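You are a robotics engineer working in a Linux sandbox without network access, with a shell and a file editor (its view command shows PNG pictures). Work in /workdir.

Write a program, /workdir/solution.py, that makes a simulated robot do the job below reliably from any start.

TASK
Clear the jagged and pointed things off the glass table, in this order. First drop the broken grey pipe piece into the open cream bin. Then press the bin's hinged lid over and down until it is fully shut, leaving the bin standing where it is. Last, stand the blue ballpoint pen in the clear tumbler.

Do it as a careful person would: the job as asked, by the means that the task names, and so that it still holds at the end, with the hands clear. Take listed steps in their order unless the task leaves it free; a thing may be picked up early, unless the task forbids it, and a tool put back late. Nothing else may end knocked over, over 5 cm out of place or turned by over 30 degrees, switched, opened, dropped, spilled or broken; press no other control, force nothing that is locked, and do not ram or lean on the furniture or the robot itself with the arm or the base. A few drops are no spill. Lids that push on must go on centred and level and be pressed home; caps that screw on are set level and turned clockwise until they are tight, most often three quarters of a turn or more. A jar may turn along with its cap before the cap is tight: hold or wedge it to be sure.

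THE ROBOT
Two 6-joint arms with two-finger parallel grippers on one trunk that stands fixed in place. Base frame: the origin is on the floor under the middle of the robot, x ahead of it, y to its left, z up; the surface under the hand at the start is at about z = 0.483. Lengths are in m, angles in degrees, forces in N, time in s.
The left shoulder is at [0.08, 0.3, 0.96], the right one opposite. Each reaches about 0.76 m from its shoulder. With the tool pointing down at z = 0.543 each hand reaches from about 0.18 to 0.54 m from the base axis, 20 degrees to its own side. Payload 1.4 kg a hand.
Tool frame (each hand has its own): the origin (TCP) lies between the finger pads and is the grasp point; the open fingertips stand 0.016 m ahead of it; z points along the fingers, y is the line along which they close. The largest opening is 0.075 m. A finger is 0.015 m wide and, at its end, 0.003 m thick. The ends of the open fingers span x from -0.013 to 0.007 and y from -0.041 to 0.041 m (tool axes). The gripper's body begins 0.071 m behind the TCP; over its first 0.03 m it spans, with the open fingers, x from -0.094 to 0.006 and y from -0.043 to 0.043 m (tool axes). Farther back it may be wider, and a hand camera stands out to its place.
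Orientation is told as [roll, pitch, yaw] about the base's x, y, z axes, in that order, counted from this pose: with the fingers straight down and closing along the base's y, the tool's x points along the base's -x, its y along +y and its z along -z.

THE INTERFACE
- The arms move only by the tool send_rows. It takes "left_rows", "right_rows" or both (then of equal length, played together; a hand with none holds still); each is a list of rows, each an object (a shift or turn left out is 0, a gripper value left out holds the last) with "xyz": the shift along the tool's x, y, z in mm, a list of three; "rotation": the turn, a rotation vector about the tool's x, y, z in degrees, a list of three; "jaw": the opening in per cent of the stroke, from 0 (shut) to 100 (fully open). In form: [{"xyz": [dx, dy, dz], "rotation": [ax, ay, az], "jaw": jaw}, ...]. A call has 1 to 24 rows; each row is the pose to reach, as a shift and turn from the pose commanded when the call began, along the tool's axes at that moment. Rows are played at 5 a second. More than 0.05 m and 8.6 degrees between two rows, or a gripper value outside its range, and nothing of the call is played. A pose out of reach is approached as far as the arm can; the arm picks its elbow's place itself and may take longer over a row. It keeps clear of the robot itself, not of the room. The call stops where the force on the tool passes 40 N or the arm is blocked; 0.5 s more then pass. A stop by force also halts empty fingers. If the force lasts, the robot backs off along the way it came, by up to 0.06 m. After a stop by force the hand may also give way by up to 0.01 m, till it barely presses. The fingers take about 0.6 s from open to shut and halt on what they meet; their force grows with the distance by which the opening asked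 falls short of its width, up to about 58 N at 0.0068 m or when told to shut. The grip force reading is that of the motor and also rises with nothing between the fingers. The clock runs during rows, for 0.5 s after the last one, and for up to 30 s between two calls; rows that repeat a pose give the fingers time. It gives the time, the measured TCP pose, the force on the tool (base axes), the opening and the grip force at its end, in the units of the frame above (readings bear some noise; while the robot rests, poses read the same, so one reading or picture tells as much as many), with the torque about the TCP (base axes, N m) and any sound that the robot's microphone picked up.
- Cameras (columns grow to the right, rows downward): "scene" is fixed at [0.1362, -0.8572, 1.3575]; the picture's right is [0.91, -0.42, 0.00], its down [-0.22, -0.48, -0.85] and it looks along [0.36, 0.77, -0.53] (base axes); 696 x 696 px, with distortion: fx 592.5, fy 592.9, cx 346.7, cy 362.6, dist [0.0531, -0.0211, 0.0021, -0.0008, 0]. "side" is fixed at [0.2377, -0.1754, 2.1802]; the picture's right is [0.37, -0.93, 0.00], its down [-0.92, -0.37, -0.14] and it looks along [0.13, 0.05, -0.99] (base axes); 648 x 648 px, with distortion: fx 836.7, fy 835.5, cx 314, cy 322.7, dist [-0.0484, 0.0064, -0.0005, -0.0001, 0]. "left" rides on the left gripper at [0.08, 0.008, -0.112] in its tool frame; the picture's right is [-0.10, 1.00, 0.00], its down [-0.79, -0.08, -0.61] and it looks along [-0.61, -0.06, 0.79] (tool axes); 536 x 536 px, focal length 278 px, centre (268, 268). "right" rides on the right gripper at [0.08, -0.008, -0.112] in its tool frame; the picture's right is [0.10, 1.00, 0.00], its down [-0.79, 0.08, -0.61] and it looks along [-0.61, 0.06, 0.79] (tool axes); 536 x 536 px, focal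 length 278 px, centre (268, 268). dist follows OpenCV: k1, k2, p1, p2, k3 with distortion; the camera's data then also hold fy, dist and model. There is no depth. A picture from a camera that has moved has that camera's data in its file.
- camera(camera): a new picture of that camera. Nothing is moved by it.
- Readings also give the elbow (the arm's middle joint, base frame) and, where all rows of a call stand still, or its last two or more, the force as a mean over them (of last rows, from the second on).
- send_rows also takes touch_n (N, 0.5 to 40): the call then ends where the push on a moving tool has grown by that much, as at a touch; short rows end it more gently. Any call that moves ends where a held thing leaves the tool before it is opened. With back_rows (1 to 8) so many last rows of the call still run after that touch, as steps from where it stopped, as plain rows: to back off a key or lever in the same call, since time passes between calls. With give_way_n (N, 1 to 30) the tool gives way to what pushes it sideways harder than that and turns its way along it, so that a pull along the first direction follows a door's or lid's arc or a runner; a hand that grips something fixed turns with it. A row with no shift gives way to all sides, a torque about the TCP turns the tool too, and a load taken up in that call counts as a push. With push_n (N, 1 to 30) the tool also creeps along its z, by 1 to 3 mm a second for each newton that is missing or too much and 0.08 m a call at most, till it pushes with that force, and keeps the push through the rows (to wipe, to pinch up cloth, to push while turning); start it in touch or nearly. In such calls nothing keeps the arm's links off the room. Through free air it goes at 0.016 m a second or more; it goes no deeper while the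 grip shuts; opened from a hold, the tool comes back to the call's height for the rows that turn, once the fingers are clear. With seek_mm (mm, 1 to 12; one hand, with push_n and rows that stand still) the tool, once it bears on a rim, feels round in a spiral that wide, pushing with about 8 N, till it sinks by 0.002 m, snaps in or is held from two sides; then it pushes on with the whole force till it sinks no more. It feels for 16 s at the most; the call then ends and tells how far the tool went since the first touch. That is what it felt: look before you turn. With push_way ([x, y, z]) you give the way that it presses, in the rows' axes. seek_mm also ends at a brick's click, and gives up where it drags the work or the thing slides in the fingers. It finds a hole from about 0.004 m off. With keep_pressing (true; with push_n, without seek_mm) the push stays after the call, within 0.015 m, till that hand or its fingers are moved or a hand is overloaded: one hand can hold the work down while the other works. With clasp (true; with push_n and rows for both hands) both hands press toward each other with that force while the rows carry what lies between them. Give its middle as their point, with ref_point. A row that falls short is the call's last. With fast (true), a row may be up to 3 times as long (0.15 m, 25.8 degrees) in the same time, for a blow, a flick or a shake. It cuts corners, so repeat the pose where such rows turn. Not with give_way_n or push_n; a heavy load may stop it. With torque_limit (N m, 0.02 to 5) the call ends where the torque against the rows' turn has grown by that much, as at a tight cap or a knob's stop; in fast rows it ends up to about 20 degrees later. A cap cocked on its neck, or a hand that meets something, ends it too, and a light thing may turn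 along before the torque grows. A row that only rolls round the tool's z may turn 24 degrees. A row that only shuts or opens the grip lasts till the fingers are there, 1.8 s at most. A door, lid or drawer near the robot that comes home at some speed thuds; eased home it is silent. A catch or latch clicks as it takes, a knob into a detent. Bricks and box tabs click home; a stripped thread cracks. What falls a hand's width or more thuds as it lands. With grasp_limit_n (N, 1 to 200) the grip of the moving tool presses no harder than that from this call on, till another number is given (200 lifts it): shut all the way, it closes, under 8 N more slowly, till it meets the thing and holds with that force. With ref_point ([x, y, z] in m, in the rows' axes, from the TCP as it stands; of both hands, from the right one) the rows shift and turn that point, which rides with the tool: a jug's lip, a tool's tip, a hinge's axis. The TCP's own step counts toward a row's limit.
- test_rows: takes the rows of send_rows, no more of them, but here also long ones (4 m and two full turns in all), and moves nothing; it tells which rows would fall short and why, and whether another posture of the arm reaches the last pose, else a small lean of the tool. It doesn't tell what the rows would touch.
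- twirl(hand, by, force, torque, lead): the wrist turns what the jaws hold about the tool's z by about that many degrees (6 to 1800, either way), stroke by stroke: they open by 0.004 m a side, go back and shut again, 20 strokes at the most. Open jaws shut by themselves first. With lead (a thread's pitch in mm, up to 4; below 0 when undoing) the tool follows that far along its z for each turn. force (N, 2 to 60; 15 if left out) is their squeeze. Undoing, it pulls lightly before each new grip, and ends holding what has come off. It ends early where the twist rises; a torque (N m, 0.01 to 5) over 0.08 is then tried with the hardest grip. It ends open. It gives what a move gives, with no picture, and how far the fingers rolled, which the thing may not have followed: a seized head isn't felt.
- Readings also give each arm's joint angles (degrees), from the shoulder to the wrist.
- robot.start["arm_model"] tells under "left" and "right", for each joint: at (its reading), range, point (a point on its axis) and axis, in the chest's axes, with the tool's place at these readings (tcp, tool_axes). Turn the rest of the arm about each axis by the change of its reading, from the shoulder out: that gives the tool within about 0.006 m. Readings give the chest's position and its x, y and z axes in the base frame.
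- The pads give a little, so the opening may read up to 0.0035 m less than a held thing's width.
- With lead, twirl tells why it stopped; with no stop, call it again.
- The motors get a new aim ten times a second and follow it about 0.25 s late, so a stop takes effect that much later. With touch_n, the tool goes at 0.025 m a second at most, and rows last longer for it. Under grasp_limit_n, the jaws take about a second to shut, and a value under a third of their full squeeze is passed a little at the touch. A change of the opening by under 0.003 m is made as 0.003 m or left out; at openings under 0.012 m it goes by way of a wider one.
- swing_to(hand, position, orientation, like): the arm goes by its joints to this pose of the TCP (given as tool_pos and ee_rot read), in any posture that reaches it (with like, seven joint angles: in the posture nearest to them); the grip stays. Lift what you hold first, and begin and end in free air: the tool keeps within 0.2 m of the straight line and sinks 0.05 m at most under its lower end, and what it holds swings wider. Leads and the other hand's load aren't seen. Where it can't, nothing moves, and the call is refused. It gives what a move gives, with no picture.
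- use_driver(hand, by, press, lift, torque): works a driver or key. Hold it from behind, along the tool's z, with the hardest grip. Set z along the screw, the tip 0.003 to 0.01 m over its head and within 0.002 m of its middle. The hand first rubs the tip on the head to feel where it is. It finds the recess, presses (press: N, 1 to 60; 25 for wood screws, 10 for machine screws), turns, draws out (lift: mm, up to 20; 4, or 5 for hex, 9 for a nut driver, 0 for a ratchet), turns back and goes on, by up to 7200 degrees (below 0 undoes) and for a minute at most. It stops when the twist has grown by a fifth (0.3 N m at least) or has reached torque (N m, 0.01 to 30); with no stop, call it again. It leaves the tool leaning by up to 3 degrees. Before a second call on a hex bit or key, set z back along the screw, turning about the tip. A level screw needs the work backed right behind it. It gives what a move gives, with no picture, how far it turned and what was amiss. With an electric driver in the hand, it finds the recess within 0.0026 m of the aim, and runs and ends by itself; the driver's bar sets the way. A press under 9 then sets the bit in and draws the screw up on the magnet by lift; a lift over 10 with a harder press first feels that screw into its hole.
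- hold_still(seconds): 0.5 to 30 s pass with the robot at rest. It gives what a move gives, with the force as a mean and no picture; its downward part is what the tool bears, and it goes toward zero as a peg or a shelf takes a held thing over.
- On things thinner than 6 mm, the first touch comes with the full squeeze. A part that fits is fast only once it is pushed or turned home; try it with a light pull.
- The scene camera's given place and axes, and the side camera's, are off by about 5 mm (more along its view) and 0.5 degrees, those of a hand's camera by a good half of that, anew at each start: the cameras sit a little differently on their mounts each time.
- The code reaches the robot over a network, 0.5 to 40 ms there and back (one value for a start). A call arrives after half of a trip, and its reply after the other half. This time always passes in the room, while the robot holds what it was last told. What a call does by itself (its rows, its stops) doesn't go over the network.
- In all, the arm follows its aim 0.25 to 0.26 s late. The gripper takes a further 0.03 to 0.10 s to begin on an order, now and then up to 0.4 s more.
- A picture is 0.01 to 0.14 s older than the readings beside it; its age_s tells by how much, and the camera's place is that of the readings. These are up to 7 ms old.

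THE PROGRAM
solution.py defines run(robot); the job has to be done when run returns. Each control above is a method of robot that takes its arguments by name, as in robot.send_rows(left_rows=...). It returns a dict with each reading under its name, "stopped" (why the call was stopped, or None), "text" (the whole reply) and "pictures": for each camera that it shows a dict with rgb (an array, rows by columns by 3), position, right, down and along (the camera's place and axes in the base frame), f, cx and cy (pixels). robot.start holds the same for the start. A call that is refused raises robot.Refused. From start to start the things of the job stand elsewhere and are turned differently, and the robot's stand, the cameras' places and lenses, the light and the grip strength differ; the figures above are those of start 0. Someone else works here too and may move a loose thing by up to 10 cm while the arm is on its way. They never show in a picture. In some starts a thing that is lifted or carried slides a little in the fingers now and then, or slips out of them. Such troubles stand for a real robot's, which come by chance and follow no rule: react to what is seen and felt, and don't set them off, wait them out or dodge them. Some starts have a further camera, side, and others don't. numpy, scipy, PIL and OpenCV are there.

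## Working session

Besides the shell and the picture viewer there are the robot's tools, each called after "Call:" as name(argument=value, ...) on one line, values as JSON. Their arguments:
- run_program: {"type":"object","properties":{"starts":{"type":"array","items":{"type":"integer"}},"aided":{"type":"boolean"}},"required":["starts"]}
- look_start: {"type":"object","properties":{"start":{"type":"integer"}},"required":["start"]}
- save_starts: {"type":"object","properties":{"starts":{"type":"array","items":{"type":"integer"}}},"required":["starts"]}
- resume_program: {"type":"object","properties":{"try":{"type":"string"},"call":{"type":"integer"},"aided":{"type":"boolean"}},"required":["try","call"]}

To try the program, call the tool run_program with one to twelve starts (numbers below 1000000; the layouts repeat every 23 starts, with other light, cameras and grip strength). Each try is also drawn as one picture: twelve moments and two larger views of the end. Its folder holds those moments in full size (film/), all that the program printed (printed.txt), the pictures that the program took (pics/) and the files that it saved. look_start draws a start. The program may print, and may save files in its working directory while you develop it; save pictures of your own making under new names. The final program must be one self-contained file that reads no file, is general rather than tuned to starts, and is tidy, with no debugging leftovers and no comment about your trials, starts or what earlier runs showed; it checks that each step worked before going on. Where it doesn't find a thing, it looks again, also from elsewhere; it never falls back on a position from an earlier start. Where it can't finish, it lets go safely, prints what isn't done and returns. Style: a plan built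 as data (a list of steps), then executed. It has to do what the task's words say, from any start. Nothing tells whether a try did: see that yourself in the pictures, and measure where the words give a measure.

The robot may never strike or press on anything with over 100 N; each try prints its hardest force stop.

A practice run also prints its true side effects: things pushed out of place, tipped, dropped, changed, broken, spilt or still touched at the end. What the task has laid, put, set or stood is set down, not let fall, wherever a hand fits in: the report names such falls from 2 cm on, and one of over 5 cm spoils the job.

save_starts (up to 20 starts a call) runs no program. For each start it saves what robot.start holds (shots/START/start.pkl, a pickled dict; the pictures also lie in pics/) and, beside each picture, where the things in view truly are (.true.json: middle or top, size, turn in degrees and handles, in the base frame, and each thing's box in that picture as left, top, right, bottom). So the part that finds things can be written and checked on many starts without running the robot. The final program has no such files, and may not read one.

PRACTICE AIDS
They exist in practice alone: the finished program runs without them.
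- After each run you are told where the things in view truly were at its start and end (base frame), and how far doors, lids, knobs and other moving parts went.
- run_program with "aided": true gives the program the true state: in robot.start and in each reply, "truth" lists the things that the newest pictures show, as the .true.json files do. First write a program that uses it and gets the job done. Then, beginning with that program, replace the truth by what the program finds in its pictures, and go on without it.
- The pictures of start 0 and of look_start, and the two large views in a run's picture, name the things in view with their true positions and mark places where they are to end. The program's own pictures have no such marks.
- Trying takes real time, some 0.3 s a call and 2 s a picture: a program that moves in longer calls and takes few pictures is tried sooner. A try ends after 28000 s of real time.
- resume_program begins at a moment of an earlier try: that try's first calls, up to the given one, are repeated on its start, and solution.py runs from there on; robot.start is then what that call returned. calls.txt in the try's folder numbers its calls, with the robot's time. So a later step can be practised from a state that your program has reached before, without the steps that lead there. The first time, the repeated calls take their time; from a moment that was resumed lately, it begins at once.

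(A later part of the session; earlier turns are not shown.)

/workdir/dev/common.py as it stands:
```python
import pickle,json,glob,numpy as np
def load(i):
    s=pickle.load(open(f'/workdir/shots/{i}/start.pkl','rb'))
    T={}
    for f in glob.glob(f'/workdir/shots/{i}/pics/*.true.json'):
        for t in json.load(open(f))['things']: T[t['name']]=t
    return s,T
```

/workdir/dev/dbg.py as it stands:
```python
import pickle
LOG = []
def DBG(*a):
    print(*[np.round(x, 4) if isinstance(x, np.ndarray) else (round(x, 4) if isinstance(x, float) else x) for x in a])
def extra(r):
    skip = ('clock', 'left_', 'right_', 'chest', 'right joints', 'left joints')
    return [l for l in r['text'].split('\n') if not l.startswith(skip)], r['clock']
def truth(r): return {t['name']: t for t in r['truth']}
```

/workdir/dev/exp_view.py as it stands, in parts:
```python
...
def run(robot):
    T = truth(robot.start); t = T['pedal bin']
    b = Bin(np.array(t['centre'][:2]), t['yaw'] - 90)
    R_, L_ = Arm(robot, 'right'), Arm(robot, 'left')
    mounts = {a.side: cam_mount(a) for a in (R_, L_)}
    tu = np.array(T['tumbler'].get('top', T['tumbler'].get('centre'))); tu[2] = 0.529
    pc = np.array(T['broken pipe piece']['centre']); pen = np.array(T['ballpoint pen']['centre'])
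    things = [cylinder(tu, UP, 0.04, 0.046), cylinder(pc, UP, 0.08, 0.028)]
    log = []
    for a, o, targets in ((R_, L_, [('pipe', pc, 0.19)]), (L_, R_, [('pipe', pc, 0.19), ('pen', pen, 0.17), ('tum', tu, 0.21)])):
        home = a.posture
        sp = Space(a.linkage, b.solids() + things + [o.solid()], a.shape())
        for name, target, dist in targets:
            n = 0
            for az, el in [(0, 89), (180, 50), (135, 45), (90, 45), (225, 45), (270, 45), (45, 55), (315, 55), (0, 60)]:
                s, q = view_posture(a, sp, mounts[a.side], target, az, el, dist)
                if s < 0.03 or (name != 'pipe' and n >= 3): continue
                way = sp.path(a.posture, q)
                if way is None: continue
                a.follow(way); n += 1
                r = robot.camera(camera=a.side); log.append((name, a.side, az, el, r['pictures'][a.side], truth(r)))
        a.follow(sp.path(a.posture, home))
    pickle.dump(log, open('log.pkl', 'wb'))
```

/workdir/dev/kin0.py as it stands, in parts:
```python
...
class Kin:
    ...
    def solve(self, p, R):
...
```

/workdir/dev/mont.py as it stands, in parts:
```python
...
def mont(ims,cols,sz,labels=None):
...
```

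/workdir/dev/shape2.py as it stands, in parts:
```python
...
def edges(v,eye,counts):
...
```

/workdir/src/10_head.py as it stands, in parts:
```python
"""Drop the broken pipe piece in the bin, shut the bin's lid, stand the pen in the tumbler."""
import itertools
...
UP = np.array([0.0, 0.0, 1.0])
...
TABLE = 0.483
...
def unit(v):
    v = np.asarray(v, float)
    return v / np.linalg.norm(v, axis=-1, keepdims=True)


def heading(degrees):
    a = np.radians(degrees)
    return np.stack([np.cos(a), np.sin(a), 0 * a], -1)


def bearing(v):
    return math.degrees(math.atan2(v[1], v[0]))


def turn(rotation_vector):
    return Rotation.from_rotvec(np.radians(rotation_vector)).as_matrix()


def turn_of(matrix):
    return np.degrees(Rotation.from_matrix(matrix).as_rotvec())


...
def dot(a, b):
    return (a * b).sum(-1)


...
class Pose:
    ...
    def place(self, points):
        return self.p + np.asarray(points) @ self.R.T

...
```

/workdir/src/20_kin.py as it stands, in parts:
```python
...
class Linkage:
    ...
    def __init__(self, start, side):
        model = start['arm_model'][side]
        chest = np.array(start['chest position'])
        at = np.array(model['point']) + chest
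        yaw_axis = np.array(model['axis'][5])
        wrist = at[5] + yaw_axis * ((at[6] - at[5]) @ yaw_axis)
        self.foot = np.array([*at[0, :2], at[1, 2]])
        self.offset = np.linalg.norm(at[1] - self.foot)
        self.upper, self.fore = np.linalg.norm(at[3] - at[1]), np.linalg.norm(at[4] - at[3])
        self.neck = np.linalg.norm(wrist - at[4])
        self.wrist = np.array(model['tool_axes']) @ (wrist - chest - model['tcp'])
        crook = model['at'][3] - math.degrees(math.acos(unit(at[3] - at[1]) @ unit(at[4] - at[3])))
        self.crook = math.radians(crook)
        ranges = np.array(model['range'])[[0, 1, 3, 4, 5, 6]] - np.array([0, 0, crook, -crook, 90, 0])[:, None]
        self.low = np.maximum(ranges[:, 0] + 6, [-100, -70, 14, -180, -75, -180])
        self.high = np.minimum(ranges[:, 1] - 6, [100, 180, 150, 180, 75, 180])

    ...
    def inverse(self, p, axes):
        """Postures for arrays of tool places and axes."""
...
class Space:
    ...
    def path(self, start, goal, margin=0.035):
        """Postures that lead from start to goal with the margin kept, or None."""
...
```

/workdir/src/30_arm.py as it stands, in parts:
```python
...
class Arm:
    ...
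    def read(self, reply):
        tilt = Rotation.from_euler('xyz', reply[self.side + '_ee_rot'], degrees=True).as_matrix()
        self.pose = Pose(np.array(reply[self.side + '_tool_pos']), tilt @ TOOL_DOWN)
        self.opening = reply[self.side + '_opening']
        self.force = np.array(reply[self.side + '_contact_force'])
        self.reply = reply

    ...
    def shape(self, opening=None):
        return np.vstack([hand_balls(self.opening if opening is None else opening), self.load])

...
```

View /workdir/dev/m3.jpg

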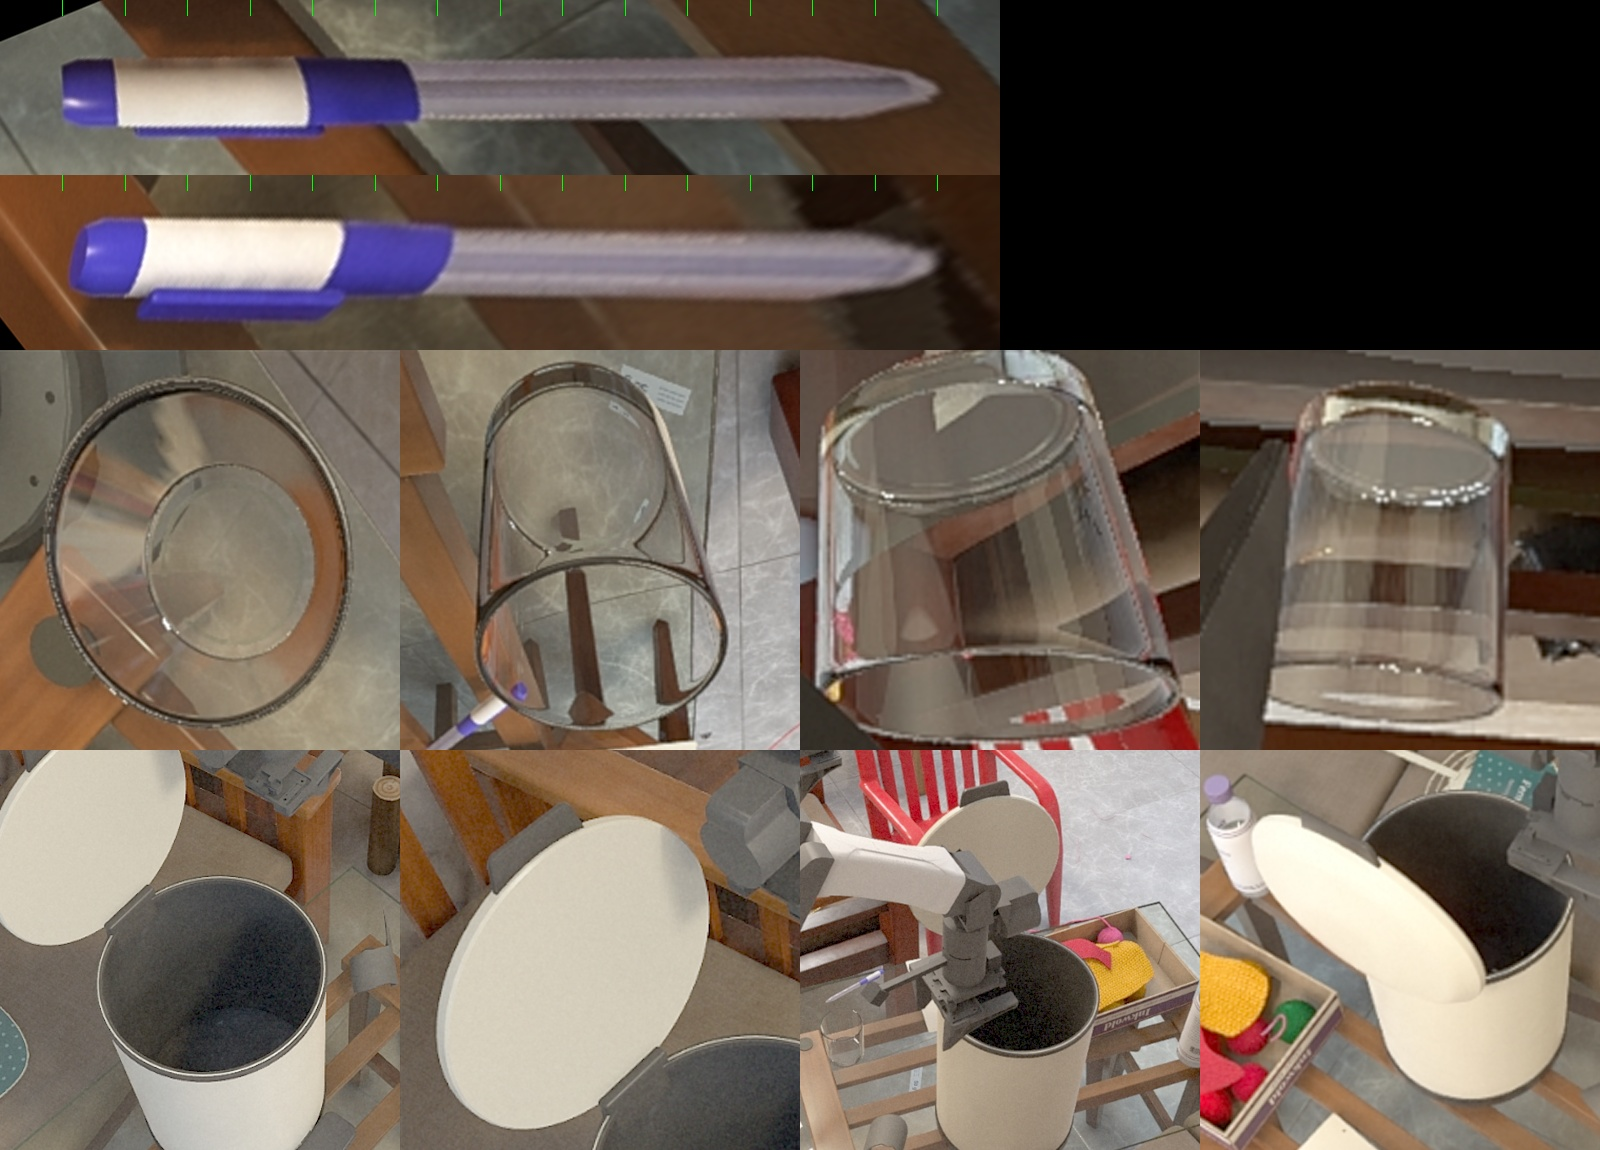

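```bash
cd /workdir; cat > src/40_vision.py <<'E'
# ---------------------------------------------------------------- pictures

EDGE_WAYS = 12
CHANCE = 0.3


def ramp(x, zero, one):
    return np.clip((x - zero) / (one - zero), 0, 1).astype(np.float32)


def blur(image, sigma):
    return cv2.GaussianBlur(image, (0, 0), sigma)


class View:
    """An undistorted picture with maps of its edges and colours.

    The doubt tells how far the camera may be from its given place (m) and axes (degrees).
    """

    def __init__(self, picture, doubt):
        self.eye = Pose(np.array(picture['position']), np.stack([picture[k] for k in ('right', 'down', 'along')], 1))
        self.doubt = doubt
        self.focal = np.array([picture['f'], picture.get('fy', picture['f'])])
        self.centre = np.array([picture['cx'], picture['cy']]) - 0.5
        rgb = np.asarray(picture['rgb'], np.float32)
        if picture.get('dist') is not None:
            lens = np.array([[self.focal[0], 0, self.centre[0]], [0, self.focal[1], self.centre[1]], [0, 0, 1]])
            grid = cv2.initUndistortRectifyMap(lens, np.array(picture['dist'], float), None, lens, rgb.shape[1::-1], cv2.CV_32FC1)
            rgb = cv2.remap(rgb, *grid, cv2.INTER_CUBIC, borderMode=cv2.BORDER_REPLICATE).clip(0, 255)
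        self.rgb = rgb
        self.size = np.array(rgb.shape[1::-1])
        self.clear = np.zeros(rgb.shape[:2], np.uint8)
        self.clear[3:-3, 3:-3] = 1
        red, green, blue = np.moveaxis(np.log(blur(rgb, 0.7) + 15), -1, 0)
        light = (red + green + blue) / 3
        tones = np.stack([light, 1.2 * (red - blue), 1.2 * (green - (red + blue) / 2)], -1)
        self.slope = [cv2.Sobel(tones, cv2.CV_32F, dx, 1 - dx, scale=1 / 8) for dx in (1, 0)]
        gx, gy = self.slope
        self.steep = np.sqrt(dot(gx, gx) + dot(gy, gy))
        self.faint = max(1.6 * float(np.percentile(self.steep, 30)), 0.008)
        bright = light - np.percentile(light, 50)
        self.maps = {
            'tinted': np.maximum(ramp(np.abs(red - blue - 0.1), 0.35, 0.6), ramp(red - green, 0.2, 0.35)),
            'rough': ramp(blur(self.steep, 1.0), 1.0 * self.faint, 4 * self.faint),
            'blue': ramp(blue - np.maximum(red, green), 0.1, 0.4),
            'lilac': ramp((red + blue) / 2 - green, 0.0, 0.06) * ramp(red - blue, 0.3, 0.1),
            'pale': ramp(bright, -0.1, 0.4) * ramp(np.abs(red - blue - 0.15), 0.6, 0.4) * ramp(red - green, 0.3, 0.2),
            'dark': ramp(bright, -0.1, -0.6) * ramp(np.abs(red - blue), 0.45, 0.25),
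        }
        self.stacks = {}

    def pixels(self, local):
        return local[..., :2] / np.maximum(local[..., 2:], 1e-3) * self.focal + self.centre

    def project(self, points, eye=None):
        eye = eye or self.eye
        return self.pixels((points - eye.p) @ eye.R)

    def hide(self, points, eye=None):
        """Leaves out the part of the picture that a solid with these corners covers."""
        eye = eye or self.eye
        points = points[(points - eye.p) @ eye.R[:, 2] > 0.01]
        if len(points) > 2:
            corners = np.clip(self.project(points, eye), -9000, 9000).astype(np.int32)
            cv2.fillConvexPoly(self.clear, cv2.convexHull(corners), 0)
            self.stacks.clear()

    def sample(self, image, pixels):
        grid = pixels.reshape(len(pixels), -1, 2).astype(np.float32)
        values = cv2.remap(image, grid[..., 0], grid[..., 1], cv2.INTER_LINEAR)
        return values.reshape(pixels.shape[:-1] + image.shape[2:])

    def edges_across(self, pixels, normals, reach):
        """Offsets along the normals, and for each pixel and offset how surely an edge runs across there."""
        offsets = np.arange(-reach - 0.5, reach + 0.75, 0.5)
        places = pixels[:, None] + offsets[:, None] * normals[:, None]
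        gx, gy = (self.sample(g, places) for g in self.slope)
        nx, ny = normals[:, 0, None, None], normals[:, 1, None, None]
        across, along = np.linalg.norm(gx * nx + gy * ny, axis=-1), np.linalg.norm(gy * nx - gx * ny, axis=-1)
        peak = (across[:, 1:-1] >= across[:, 2:]) & (across[:, 1:-1] > across[:, :-2])
        sure = ramp(across, 0.7 * self.faint, 2.5 * self.faint) * ramp(along / (across + 1e-6), 0.7, 0.3)
        return offsets[1:-1], (sure * self.sample(self.clear, places))[:, 1:-1] * peak

    def stack(self, slop):
        """Edge maps for each direction, widened by the slop in pixels, and the colour maps behind them."""
        slop = max(1, round(slop))
        if slop not in self.stacks:
            gx, gy = self.slope
            way = 0.5 * np.arctan2(2 * dot(gx, gy), dot(gx, gx) - dot(gy, gy))
            sure = ramp(self.steep, 0.7 * self.faint, 2.5 * self.faint) * self.clear
            sure *= ramp(self.steep / (cv2.dilate(self.steep, np.ones((3, 3))) + 1e-6), 0.6, 0.9)
            disc = cv2.getStructuringElement(cv2.MORPH_ELLIPSE, (2 * slop + 1,) * 2)
            layers = []
            for k in range(EDGE_WAYS):
                near = blur(sure * ramp(np.cos(2 * (way - np.pi * k / EDGE_WAYS)), 0.75, 0.93), 0.8)
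                near = blur(cv2.dilate(np.minimum(1.6 * near, 1), disc), 0.5 * slop)
                layers.append(near - 0.5 * cv2.blur(near, (10 * slop + 1,) * 2) - 0.5 * CHANCE)
            self.stacks[slop] = np.stack(layers + [blur(m, 0.4 * slop) for m in self.maps.values()]) * self.clear
        return self.stacks[slop]


@dataclass
class Sighting:
    """A thing as found in a picture, with the place of the camera that fits it."""
    score: float
    pose: Pose
    eye: Pose


def edge_pixels(shape, view, pose, eye):
    points, tangents = shape.outline(pose.inverse().place(eye.p))
    pixels = view.project(pose.place(points), eye)
    along = view.project(pose.place(points + 1e-4 * tangents), eye) - pixels
    along /= np.linalg.norm(along, axis=1, keepdims=True) + 1e-9
    return points, pixels, along[:, ::-1] * [-1, 1]


def rate(shape, view, pose, eye):
    """How well the picture bears the shape out at this pose: about 0 by chance, 1 at best."""
    _, pixels, normals = edge_pixels(shape, view, pose, eye)
    blurred = max(1.0, shape.blur * view.focal[0] / np.linalg.norm(pose.p - eye.p))
    offsets, sure = view.edges_across(pixels, normals, math.ceil(2 * blurred))
    found = (sure * ramp(np.abs(offsets), 2 * blurred, blurred)).max(1)
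    score = shape.edge_weight * np.mean((found - CHANCE) * view.sample(view.clear, pixels))
    for name, weight, points in shape.patches(pose.inverse().place(eye.p)):
        pixels = view.project(pose.place(points), eye)
        score += weight * np.mean(view.sample(view.maps[name], pixels) * view.sample(view.clear, pixels))
    return float(score)


ON_TABLE = np.array([0.05, 0.05, 0, 0, 0, 30])


def fit(shape, view, pose, eye=None, slop=0.005, give=ON_TABLE, axes=np.eye(3)):
    """Draws the shape's outline onto the picture's edges.

    The give tells how far the thing may shift along the axes and turn about them; the camera gives by its doubt.
    """
    eye = eye or view.eye
    spread = np.r_[give, [view.doubt[0]] * 3, [view.doubt[1]] * 3]
    x = np.r_[np.zeros(6), eye.p - view.eye.p, turn_of(eye.R @ view.eye.R.T)] / np.maximum(spread, 1e-9)

    def moved(x):
        d = x * spread
        return (Pose(pose.p + axes @ d[:3], turn(axes @ d[3:6]) @ pose.R),
                Pose(view.eye.p + d[6:9], turn(d[9:]) @ view.eye.R))

    widest = max(1.5, slop * view.focal[0] / np.linalg.norm(pose.p - eye.p))
    for sigma in np.geomspace(widest, 1.0, 10):
        thing, camera = moved(x)
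        points, pixels, normals = edge_pixels(shape, view, thing, camera)
        offsets, sure = view.edges_across(pixels, normals, math.ceil(2.5 * sigma))
        sure = sure * np.exp(-0.5 * (offsets / sigma) ** 2)
        miss = sure @ offsets / (sure.sum(1) + 1e-9)
        weight = sure.sum(1) / (sure.sum(1) + 0.3) * 40 / len(points) / (0.5 + 0.3 * sigma ** 2)
        placed = thing.place(points)
        local = (placed - camera.p) @ camera.R
        pull = normals * view.focal / np.maximum(local[:, 2:], 0.01)
        pull = np.c_[pull, -dot(pull, local[:, :2]) / np.maximum(local[:, 2], 0.01)] @ camera.R.T
        slopes = np.c_[pull @ axes, np.radians(np.cross(placed - thing.p, pull)) @ axes,
                       -pull, -np.radians(np.cross(placed - camera.p, pull))] * spread
        x = x + np.linalg.solve(slopes.T @ (slopes * weight[:, None]) + np.eye(12), slopes.T @ (weight * miss) - x)
    thing, camera = moved(x)
    return Sighting(rate(shape, view, thing, camera) - 0.004 * x[6:] @ x[6:], thing, camera)


def search(shape, view, low, high, yaws, rest, eye=None, step=0.005, keep=10):
    """The best sightings of the shape, lying as it does at rest, with its origin between low and high on the table."""
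    eye = eye or view.eye
    middle = np.array([*np.add(low, high) / 2, TABLE])
    stack = view.stack(0.7 * step * view.focal[0] / np.linalg.norm(middle - eye.p))
    tile = step * max(4, round(0.12 * np.linalg.norm(middle - eye.p) / step))
    names = list(view.maps)
    rough = []
    for corner in itertools.product(*(np.arange(a, b + step / 2, tile) for a, b in zip(low, high))):
        spots = np.array([(x, y, TABLE) for x in np.arange(corner[0], min(corner[0] + tile, high[0] + step) - 1e-6, step)
                          for y in np.arange(corner[1], min(corner[1] + tile, high[1] + step) - 1e-6, step)])
        centre = spots.mean(0)
        seen = view.project(spots + rest.p, eye)
        if not ((seen > 0) & (seen < view.size)).all(1).any():
            continue
        for yaw in yaws:
            pose = Pose(centre, turn(yaw * UP)) @ rest
            points, _, normals = edge_pixels(shape, view, pose, eye)
            points, normals = points[::2], normals[::2]
            ways = np.round(np.arctan2(normals[:, 1], normals[:, 0]) * EDGE_WAYS / np.pi).astype(int) % EDGE_WAYS
            parts = [(ways, shape.edge_weight, points)]
            parts += [(np.full(len(p), EDGE_WAYS + names.index(name)), weight, p)
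                      for name, weight, p in shape.patches(pose.inverse().place(eye.p))]
            layers, weights, points = (np.concatenate(c) for c in
                                       zip(*[(n, np.full(len(p), w / len(p)), p) for n, w, p in parts]))
            local = ((pose.place(points) - eye.p) @ eye.R)[None] + ((spots - centre) @ eye.R)[:, None]
            at = np.clip(view.pixels(local) + 0.5, 0, view.size - 1).astype(np.int32)
            scores = stack[layers, at[..., 1], at[..., 0]] @ weights
            rough += [(scores[k], spots[k], yaw) for k in np.argsort(-scores)[:4]]
    picked = []
    for _, spot, yaw in sorted(rough, key=lambda r: -r[0]):
        if all(np.linalg.norm(spot - s) > 2.5 * step or abs((yaw - y + 180) % 360 - 180) > 20 for s, y in picked):
            picked.append((spot, yaw))
            if len(picked) == keep:
                break
    found = [fit(shape, view, Pose(spot, turn(yaw * UP)) @ rest, eye, step) for spot, yaw in picked]
    return sorted(found, key=lambda s: -s.score)


E
cat > src/50_shapes.py <<'E'
# ---------------------------------------------------------------- the things' shapes
# A shape gives, in its own frame and for an eye there, its outline (points and tangents)
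# and its patches (a colour map, the weight that it has, and points).

LEVEL = Pose(np.zeros(3), np.eye(3))


def ring(radius, z, angles):
    out = heading(angles)
    return radius * out + z * UP, np.cross(UP, out)


def stroke(a, b, n):
    return np.linspace(a, b, 2 * n + 1)[1::2], np.tile(unit(np.subtract(b, a)), (n, 1))


def joined(parts):
    return tuple(np.vstack(column) for column in zip(*parts))


def facing(eye, radius):
    """The bearing of the eye from an upright cylinder's axis, and half the angle of wall that it sees."""
    return bearing(eye), math.degrees(math.acos(min(1.0, radius / math.hypot(eye[0], eye[1]))))


def flanks(eye, low, high, n):
    """The two outlines of an upright cone between two (radius, height) pairs."""
    radius = low[0] + (high[0] - low[0]) * (eye[2] - low[1]) / (high[1] - low[1])
    toward, half = facing(eye, abs(radius))
    if half < 20:
        return []
    return [stroke(*(r * heading(toward + side * half) + z * UP for r, z in (low, high)), n) for side in (-1, 1)]


class Pipe:
    """An arch of pipe wall round the y axis; one broken end runs out into a spike."""
    radius, wall = 0.0338, 0.003
    blunt = np.array([(-38, -12), (3, -22), (52, -32), (105, -40), (135, -39.5), (178, -30), (218, -16)]) / [1, 1000]
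    jagged = np.array([(-38, 43), (5, 117), (36.5, 35), (56, 28), (91, 21), (108, 23), (124, 19.5), (143, 22.5),
                       (173, 23.5), (218, 39)]) / [1, 1000]
    rest = Pose(0.021 * UP, np.eye(3))
    edge_weight, blur = 1.4, 0.0008

    def __init__(self):
        loop = np.vstack([self.blunt[:1], self.jagged, self.blunt[::-1]])
        length = np.r_[0, np.cumsum(np.linalg.norm(np.diff(loop, axis=0) * [math.radians(self.radius), 1], axis=1))]
        marks = np.arange(0.002, length[-1], 0.004)
        angle, y = (np.interp([marks, marks + 1e-5], length, column) for column in loop.T)
        self.border, self.border_normal = self.surface(angle[0], y[0])
        self.border_tangent = unit(self.surface(angle[1], y[1])[0] - self.border)
        self.cut_normal = np.cross(self.border_tangent, self.border_normal)
        angle, y = (g.ravel() for g in np.meshgrid(np.arange(-25, 215, 15.0), np.arange(-0.035, 0.11, 0.01)))
        self.skin, self.skin_normal = (a[self.covers(angle, y, 0.005)] for a in self.surface(angle, y))

    def surface(self, angle, y):
        normal = heading(angle)[:, [0, 2, 1]]
        return self.radius * normal + np.outer(y, [0, 1, 0]), normal

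    def covers(self, angle, y, inset=0.0):
        angle = (angle + 90) % 360 - 90
        return ((y > np.interp(angle, *self.blunt.T, left=1, right=1) + inset)
                & (y < np.interp(angle, *self.jagged.T) - inset * np.where(y > 0.04, 4, 1)))

    def shown(self, points, normals, eye):
        ray = eye - points
        far = -2 * self.radius * dot(normals, ray) / (ray[:, 0] ** 2 + ray[:, 2] ** 2)
        exits = points + far[:, None] * ray
        through = far * np.linalg.norm(ray, axis=1) > 0.002
        return ~(through & self.covers(np.degrees(np.arctan2(exits[:, 2], exits[:, 0])), exits[:, 1], -0.001))

    def outline(self, eye):
        ray = eye - self.border
        inner = dot(self.cut_normal, ray) * dot(self.border_normal, ray) > 0
        points = self.border - self.wall * self.border_normal * inner[:, None]
        shown = self.shown(self.border, self.border_normal, eye)
        toward, half = facing(eye[[0, 2]], self.radius)
        y = np.tile(np.arange(-0.04, 0.11, 0.004), 2)
        angle = toward + np.repeat([-half, half], len(y) // 2)
        sides = self.surface(angle, y)[0][self.covers(angle, y)]
        return joined([(points[shown], self.border_tangent[shown]), (sides, np.tile([0, 1.0, 0], (len(sides), 1)))])

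    def patches(self, eye):
        square_on = dot(self.skin_normal, unit(eye - self.skin))
        broad = np.argsort(-square_on + 10 * np.maximum(self.skin[:, 1] - 0.03, 0))[:24]
        return [('tinted', -1.0, self.skin[::2]), ('rough', -0.5, self.skin[broad])]


class Pen:
    """A capped pen along the x axis, its point at the plus end."""
    half_length, cap_radius, barrel_radius = 0.07, 0.0047, 0.004
    rest = Pose(0.0047 * UP, np.eye(3))
    edge_weight, blur = 0.4, 0.0008

    @staticmethod
    def sideways(eye):
        return unit(np.cross([1.0, 0, 0], eye))

    def outline(self, eye):
        side = self.sideways(eye)

        def at(x, r):
            return np.array([x, 0, 0]) + r * side

        parts = [stroke(at(x, -0.004), at(x, 0.004), 4) for x in (-0.07, -0.061, -0.029, -0.012)]
        for s in (-1, 1):
            parts += [stroke(at(-0.066, s * self.cap_radius), at(-0.013, s * self.cap_radius), 12),
                      stroke(at(-0.011, s * self.barrel_radius), at(0.055, s * self.barrel_radius), 14),
                      stroke(at(0.056, s * self.barrel_radius), at(0.07, s * 0.001), 5)]
        return joined(parts)

    def patches(self, eye):
        def along(a, b, n, aside=0.0):
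            return stroke([a, 0, 0], [b, 0, 0], n)[0] + aside * self.sideways(eye)

        around = np.vstack([along(-0.07, 0.07, 8, s * 0.014) for s in (-1, 1)] + [along(-0.085, -0.077, 2), along(-0.005, 0.02, 3)])
        return [('blue', 0.2, along(-0.069, -0.062, 2)), ('blue', 0.3, along(-0.027, -0.014, 4)),
                ('pale', 0.12, along(-0.057, -0.033, 5)), ('blue', -0.3, along(-0.055, -0.035, 4)),
                ('lilac', 0.1, along(-0.008, 0.055, 8)), ('blue', -0.6, around)]


class Tumbler:
    """A clear glass that stands on its origin."""
    radius, foot_radius, height, floor = 0.039, 0.033, 0.092, 0.012
    rest = LEVEL
    edge_weight, blur = 1.4, 0.0012

    def outline(self, eye):
        toward, half = facing(eye, self.foot_radius)
        parts = [ring(self.radius - 0.001, self.height - 0.001, np.arange(0, 360, 4.5)),
                 ring(self.foot_radius - 0.003, self.floor, np.arange(0, 360, 15.0))]
        if half > 20:
            parts.append(ring(self.foot_radius, 0.001, toward + np.linspace(-half, half, 16)))
        return joined(parts + flanks(eye, (self.foot_radius, 0.0), (self.radius, self.height), 12))

    def patches(self, eye):
        return []


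class Drum:
    """The bin's body: a cream wall with a dark rim and foot."""
    radius, height = 0.125, 0.345
    rest = LEVEL
    edge_weight, blur = 0.7, 0.0015

    def outline(self, eye):
        toward, half = facing(eye, self.radius)
        near = toward + np.linspace(-half, half, 24)
        parts = [ring(self.radius - 0.003, self.height, np.arange(0, 360, 5.0))]
        if half > 20:
            parts += [ring(self.radius - 0.003, z, near) for z in (0.025, self.height - 0.013)]
        return joined(parts + flanks(eye, (self.radius - 0.003, 0.03), (self.radius - 0.003, self.height - 0.02), 20))

    def patches(self, eye):
        toward, half = facing(eye, self.radius)
        wall = np.vstack([ring(self.radius, z, toward + np.linspace(-0.8, 0.8, 7) * half)[0] for z in (0.07, 0.15, 0.23, 0.3)])
        mouth = np.vstack([ring(r, self.height, np.arange(0, 360, 30.0))[0] for r in (0.05, 0.1)])
        return [('pale', 0.25, wall), ('dark', 0.25, mouth), ('rough', -0.3, wall)]


class Lid:
    """The bin's lid, with its origin on the hinge, x toward its free edge and z out of its top."""
    radius, skirt, crown = 0.125, 0.012, 0.028
    middle = np.array([0.126, 0, 0])
    edge_weight, blur = 0.8, 0.002

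    def outline(self, eye):
        angles = np.arange(0, 360, 4.0)
        points, tangents = ring(self.radius, 0.0, angles)
        skirt_seen = dot(heading(angles), eye - self.middle - points) > 0
        return points + self.middle + np.outer(skirt_seen == (eye[2] < 0), self.skirt * UP), tangents

    def patches(self, eye):
        face = self.middle + np.vstack([ring(r, 0.006, np.arange(0, 360, 20.0))[0] for r in (0.05, 0.1)])
        return [('pale', 0.45, face), ('rough', -0.3, face)]


PIPE, PEN, TUMBLER, DRUM, LID = Pipe(), Pen(), Tumbler(), Drum(), Lid()


E
cat > dev/vt.py <<'E'
import sys; sys.path.insert(0,'/workdir/dev')
from common import *; from mont import mont
import time
exec(''.join(open('/workdir/'+f).read() for f in ['src/10_head.py','dev/dbg.py','src/20_kin.py','src/30_arm.py','src/40_vision.py','src/50_shapes.py']))
np.set_printoptions(precision=3,suppress=True,linewidth=200)
def true_pose(name,T):
    if name=='pipe':
        t=T['broken pipe piece']; R=turn(t['yaw']*UP); return Pose(np.array([*t['centre'][:2],0.504])-R[:,1]*0.038,R)
    if name=='pen':
        t=T['ballpoint pen']; return Pose(np.array([*t['centre'][:2],0.4877]),turn(t['yaw']*UP))
    if name=='tum':
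        t=T['tumbler']; return Pose(np.array([*t.get('top',t.get('centre'))[:2],TABLE]),np.eye(3))
    if name=='bin':
        t=T['pedal bin']; return Pose(np.array([*t['centre'][:2],TABLE]),turn((t['yaw']-90)*UP))
SH={'pipe':PIPE,'pen':PEN,'tum':TUMBLER,'bin':DRUM}
def draw(shape,view,s,sz=250,others=(),g=0.8):
    _,u,_=edge_pixels(shape,view,s.pose,s.eye); allu=np.vstack([u]+[edge_pixels(shape,view,o.pose,o.eye)[1] for o in others])
    lo,hi=np.maximum(allu.min(0),0),np.minimum(allu.max(0),view.size); c=(lo+hi)/2; h=max(hi-lo)/2+8; kk=sz/2/h
    M=np.array([[kk,0,sz/2-kk*c[0]],[0,kk,sz/2-kk*c[1]]])
    im=cv2.warpAffine(view.rgb[...,::-1]*(0.6+0.4*view.clear[...,None]).astype('f'),M,(sz,sz),flags=cv2.INTER_CUBIC).astype(float)
    im=(255*np.clip(im/max(np.percentile(im,95),1),0,1)**g).astype(np.uint8).copy()
    for p in u: cv2.circle(im,tuple(int(round(a)) for a in M@np.r_[p,1]),1,(255,0,0),-1)
    for o in others:
        for p in edge_pixels(shape,view,o.pose,o.eye)[1]: cv2.circle(im,tuple(int(round(a)) for a in M@np.r_[p,1]),1,(0,0,255),-1)
    return im
def dyaw(a,b): return (bearing(a.R[:,0])-bearing(b.R[:,0])+180)%360-180
E
cat > /tmp/t.py <<'E'
exec(open('/workdir/dev/vt.py').read())
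cv2.setNumThreads(1)
ims=[];lab=[]
for i in [0,3,7,10]:
    s,T=load(i)
    for c in ['scene','side']:
        v=View(s['pictures'][c],(0.004,0.4))
        for name,yaws,step in [('pipe',np.arange(0,360,9),0.005),('pen',np.arange(0,360,6),0.004),('tum',[0],0.004),('bin',[0],0.008)]:
            t0=time.time(); sh=SH[name]; tp=true_pose(name,T)
            lo,hi=((0.18,-0.42),(0.58,0.26)) if name!='bin' else ((0.3,-0.5),(0.8,0.3))
            r=search(sh,v,lo,hi,yaws,sh.rest,step=step)
            b=r[0]; nxt=[x.score for x in r if np.linalg.norm(x.pose.p-b.pose.p)>0.025]
            print(i,c,name,'%.2f next %.2f'%(b.score,nxt[0] if nxt else -1),1000*(b.pose.p-tp.p)[:2],round(dyaw(b.pose,tp)),'%.1fs'%(time.time()-t0))
            ims.append(draw(sh,v,b)); lab.append(f'{i}{c}')
cv2.imwrite('dev/m3.jpg',mont(ims,8,230,lab))
E
rm -f dev/m?.jpg; python3 /tmp/t.py
```

```text
0 scene pipe 0.80 next 0.31 [-6.82   6.205] 0 3.6s
0 scene pen 0.89 next 0.58 [-12.042 -10.566] -1 4.5s
0 scene tum 0.69 next 0.19 [-9.893 -9.8  ] 0 0.1s
0 scene bin 0.56 next 0.14 [5.13  7.852] 104 0.3s
0 side pipe 0.68 next 0.35 [-0.354 -4.946] 0 3.3s
0 side pen 0.91 next 0.53 [-3.747 -4.965] 0 4.4s
0 side tum 0.73 next 0.16 [-2.314 -6.409] 0 0.1s
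0 side bin 0.45 next 0.18 [-3.281 -9.282] 104 0.3s
3 scene pipe 0.67 next 0.20 [-8.583 -0.452] 0 3.0s
3 scene pen 0.92 next 0.57 [-4.404 -0.118] 0 4.8s
3 scene tum 0.40 next 0.16 [6.241 7.033] 0 0.2s
3 scene bin 0.82 next 0.11 [-5.14  -0.936] -90 0.3s
3 side pipe 0.62 next 0.39 [2.001 1.331] 0 3.2s
3 side pen 0.95 next 0.55 [ 0.277 -1.806] 0 5.1s
3 side tum 0.72 next 0.10 [-1.928  2.021] 0 0.2s
3 side bin 0.81 next 0.22 [-0.776 -5.062] -90 0.3s
7 scene pipe 0.64 next 0.15 [-0.462  1.57 ] 0 3.3s
7 scene pen 0.92 next 0.56 [ -6.058 -11.466] 0 4.8s
7 scene tum 0.48 next 0.12 [ -3.411 -10.016] 0 0.2s
7 scene bin 0.62 next 0.13 [3.023 0.692] 94 0.3s
7 side pipe 0.64 next 0.24 [ 3.213 10.089] 0 3.1s
7 side pen 0.89 next 0.54 [0.345 9.793] 0 4.5s
7 side tum 0.62 next 0.15 [1.864 8.568] 0 0.2s
7 side bin 0.51 next 0.13 [6.492 6.915] 94 0.2s
10 scene pipe 0.71 next 0.31 [11.178 -7.132] 0 3.3s
10 scene pen 0.96 next 0.53 [11.247 -9.421] 1 5.0s
10 scene tum 0.58 next 0.16 [12.987 -6.799] 0 0.2s
10 scene bin 0.86 next 0.20 [-0.461 -9.146] -90 0.3s
10 side pipe 0.65 next 0.26 [-7.186  1.838] 0 3.2s
10 side pen 0.93 next 0.56 [-8.519 -2.448] 0 4.8s
10 side tum 0.60 next 0.04 [-5.963  0.444] 0 0.1s
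10 side bin 0.87 next 0.13 [-4.687 -3.473] -90 0.3s
```

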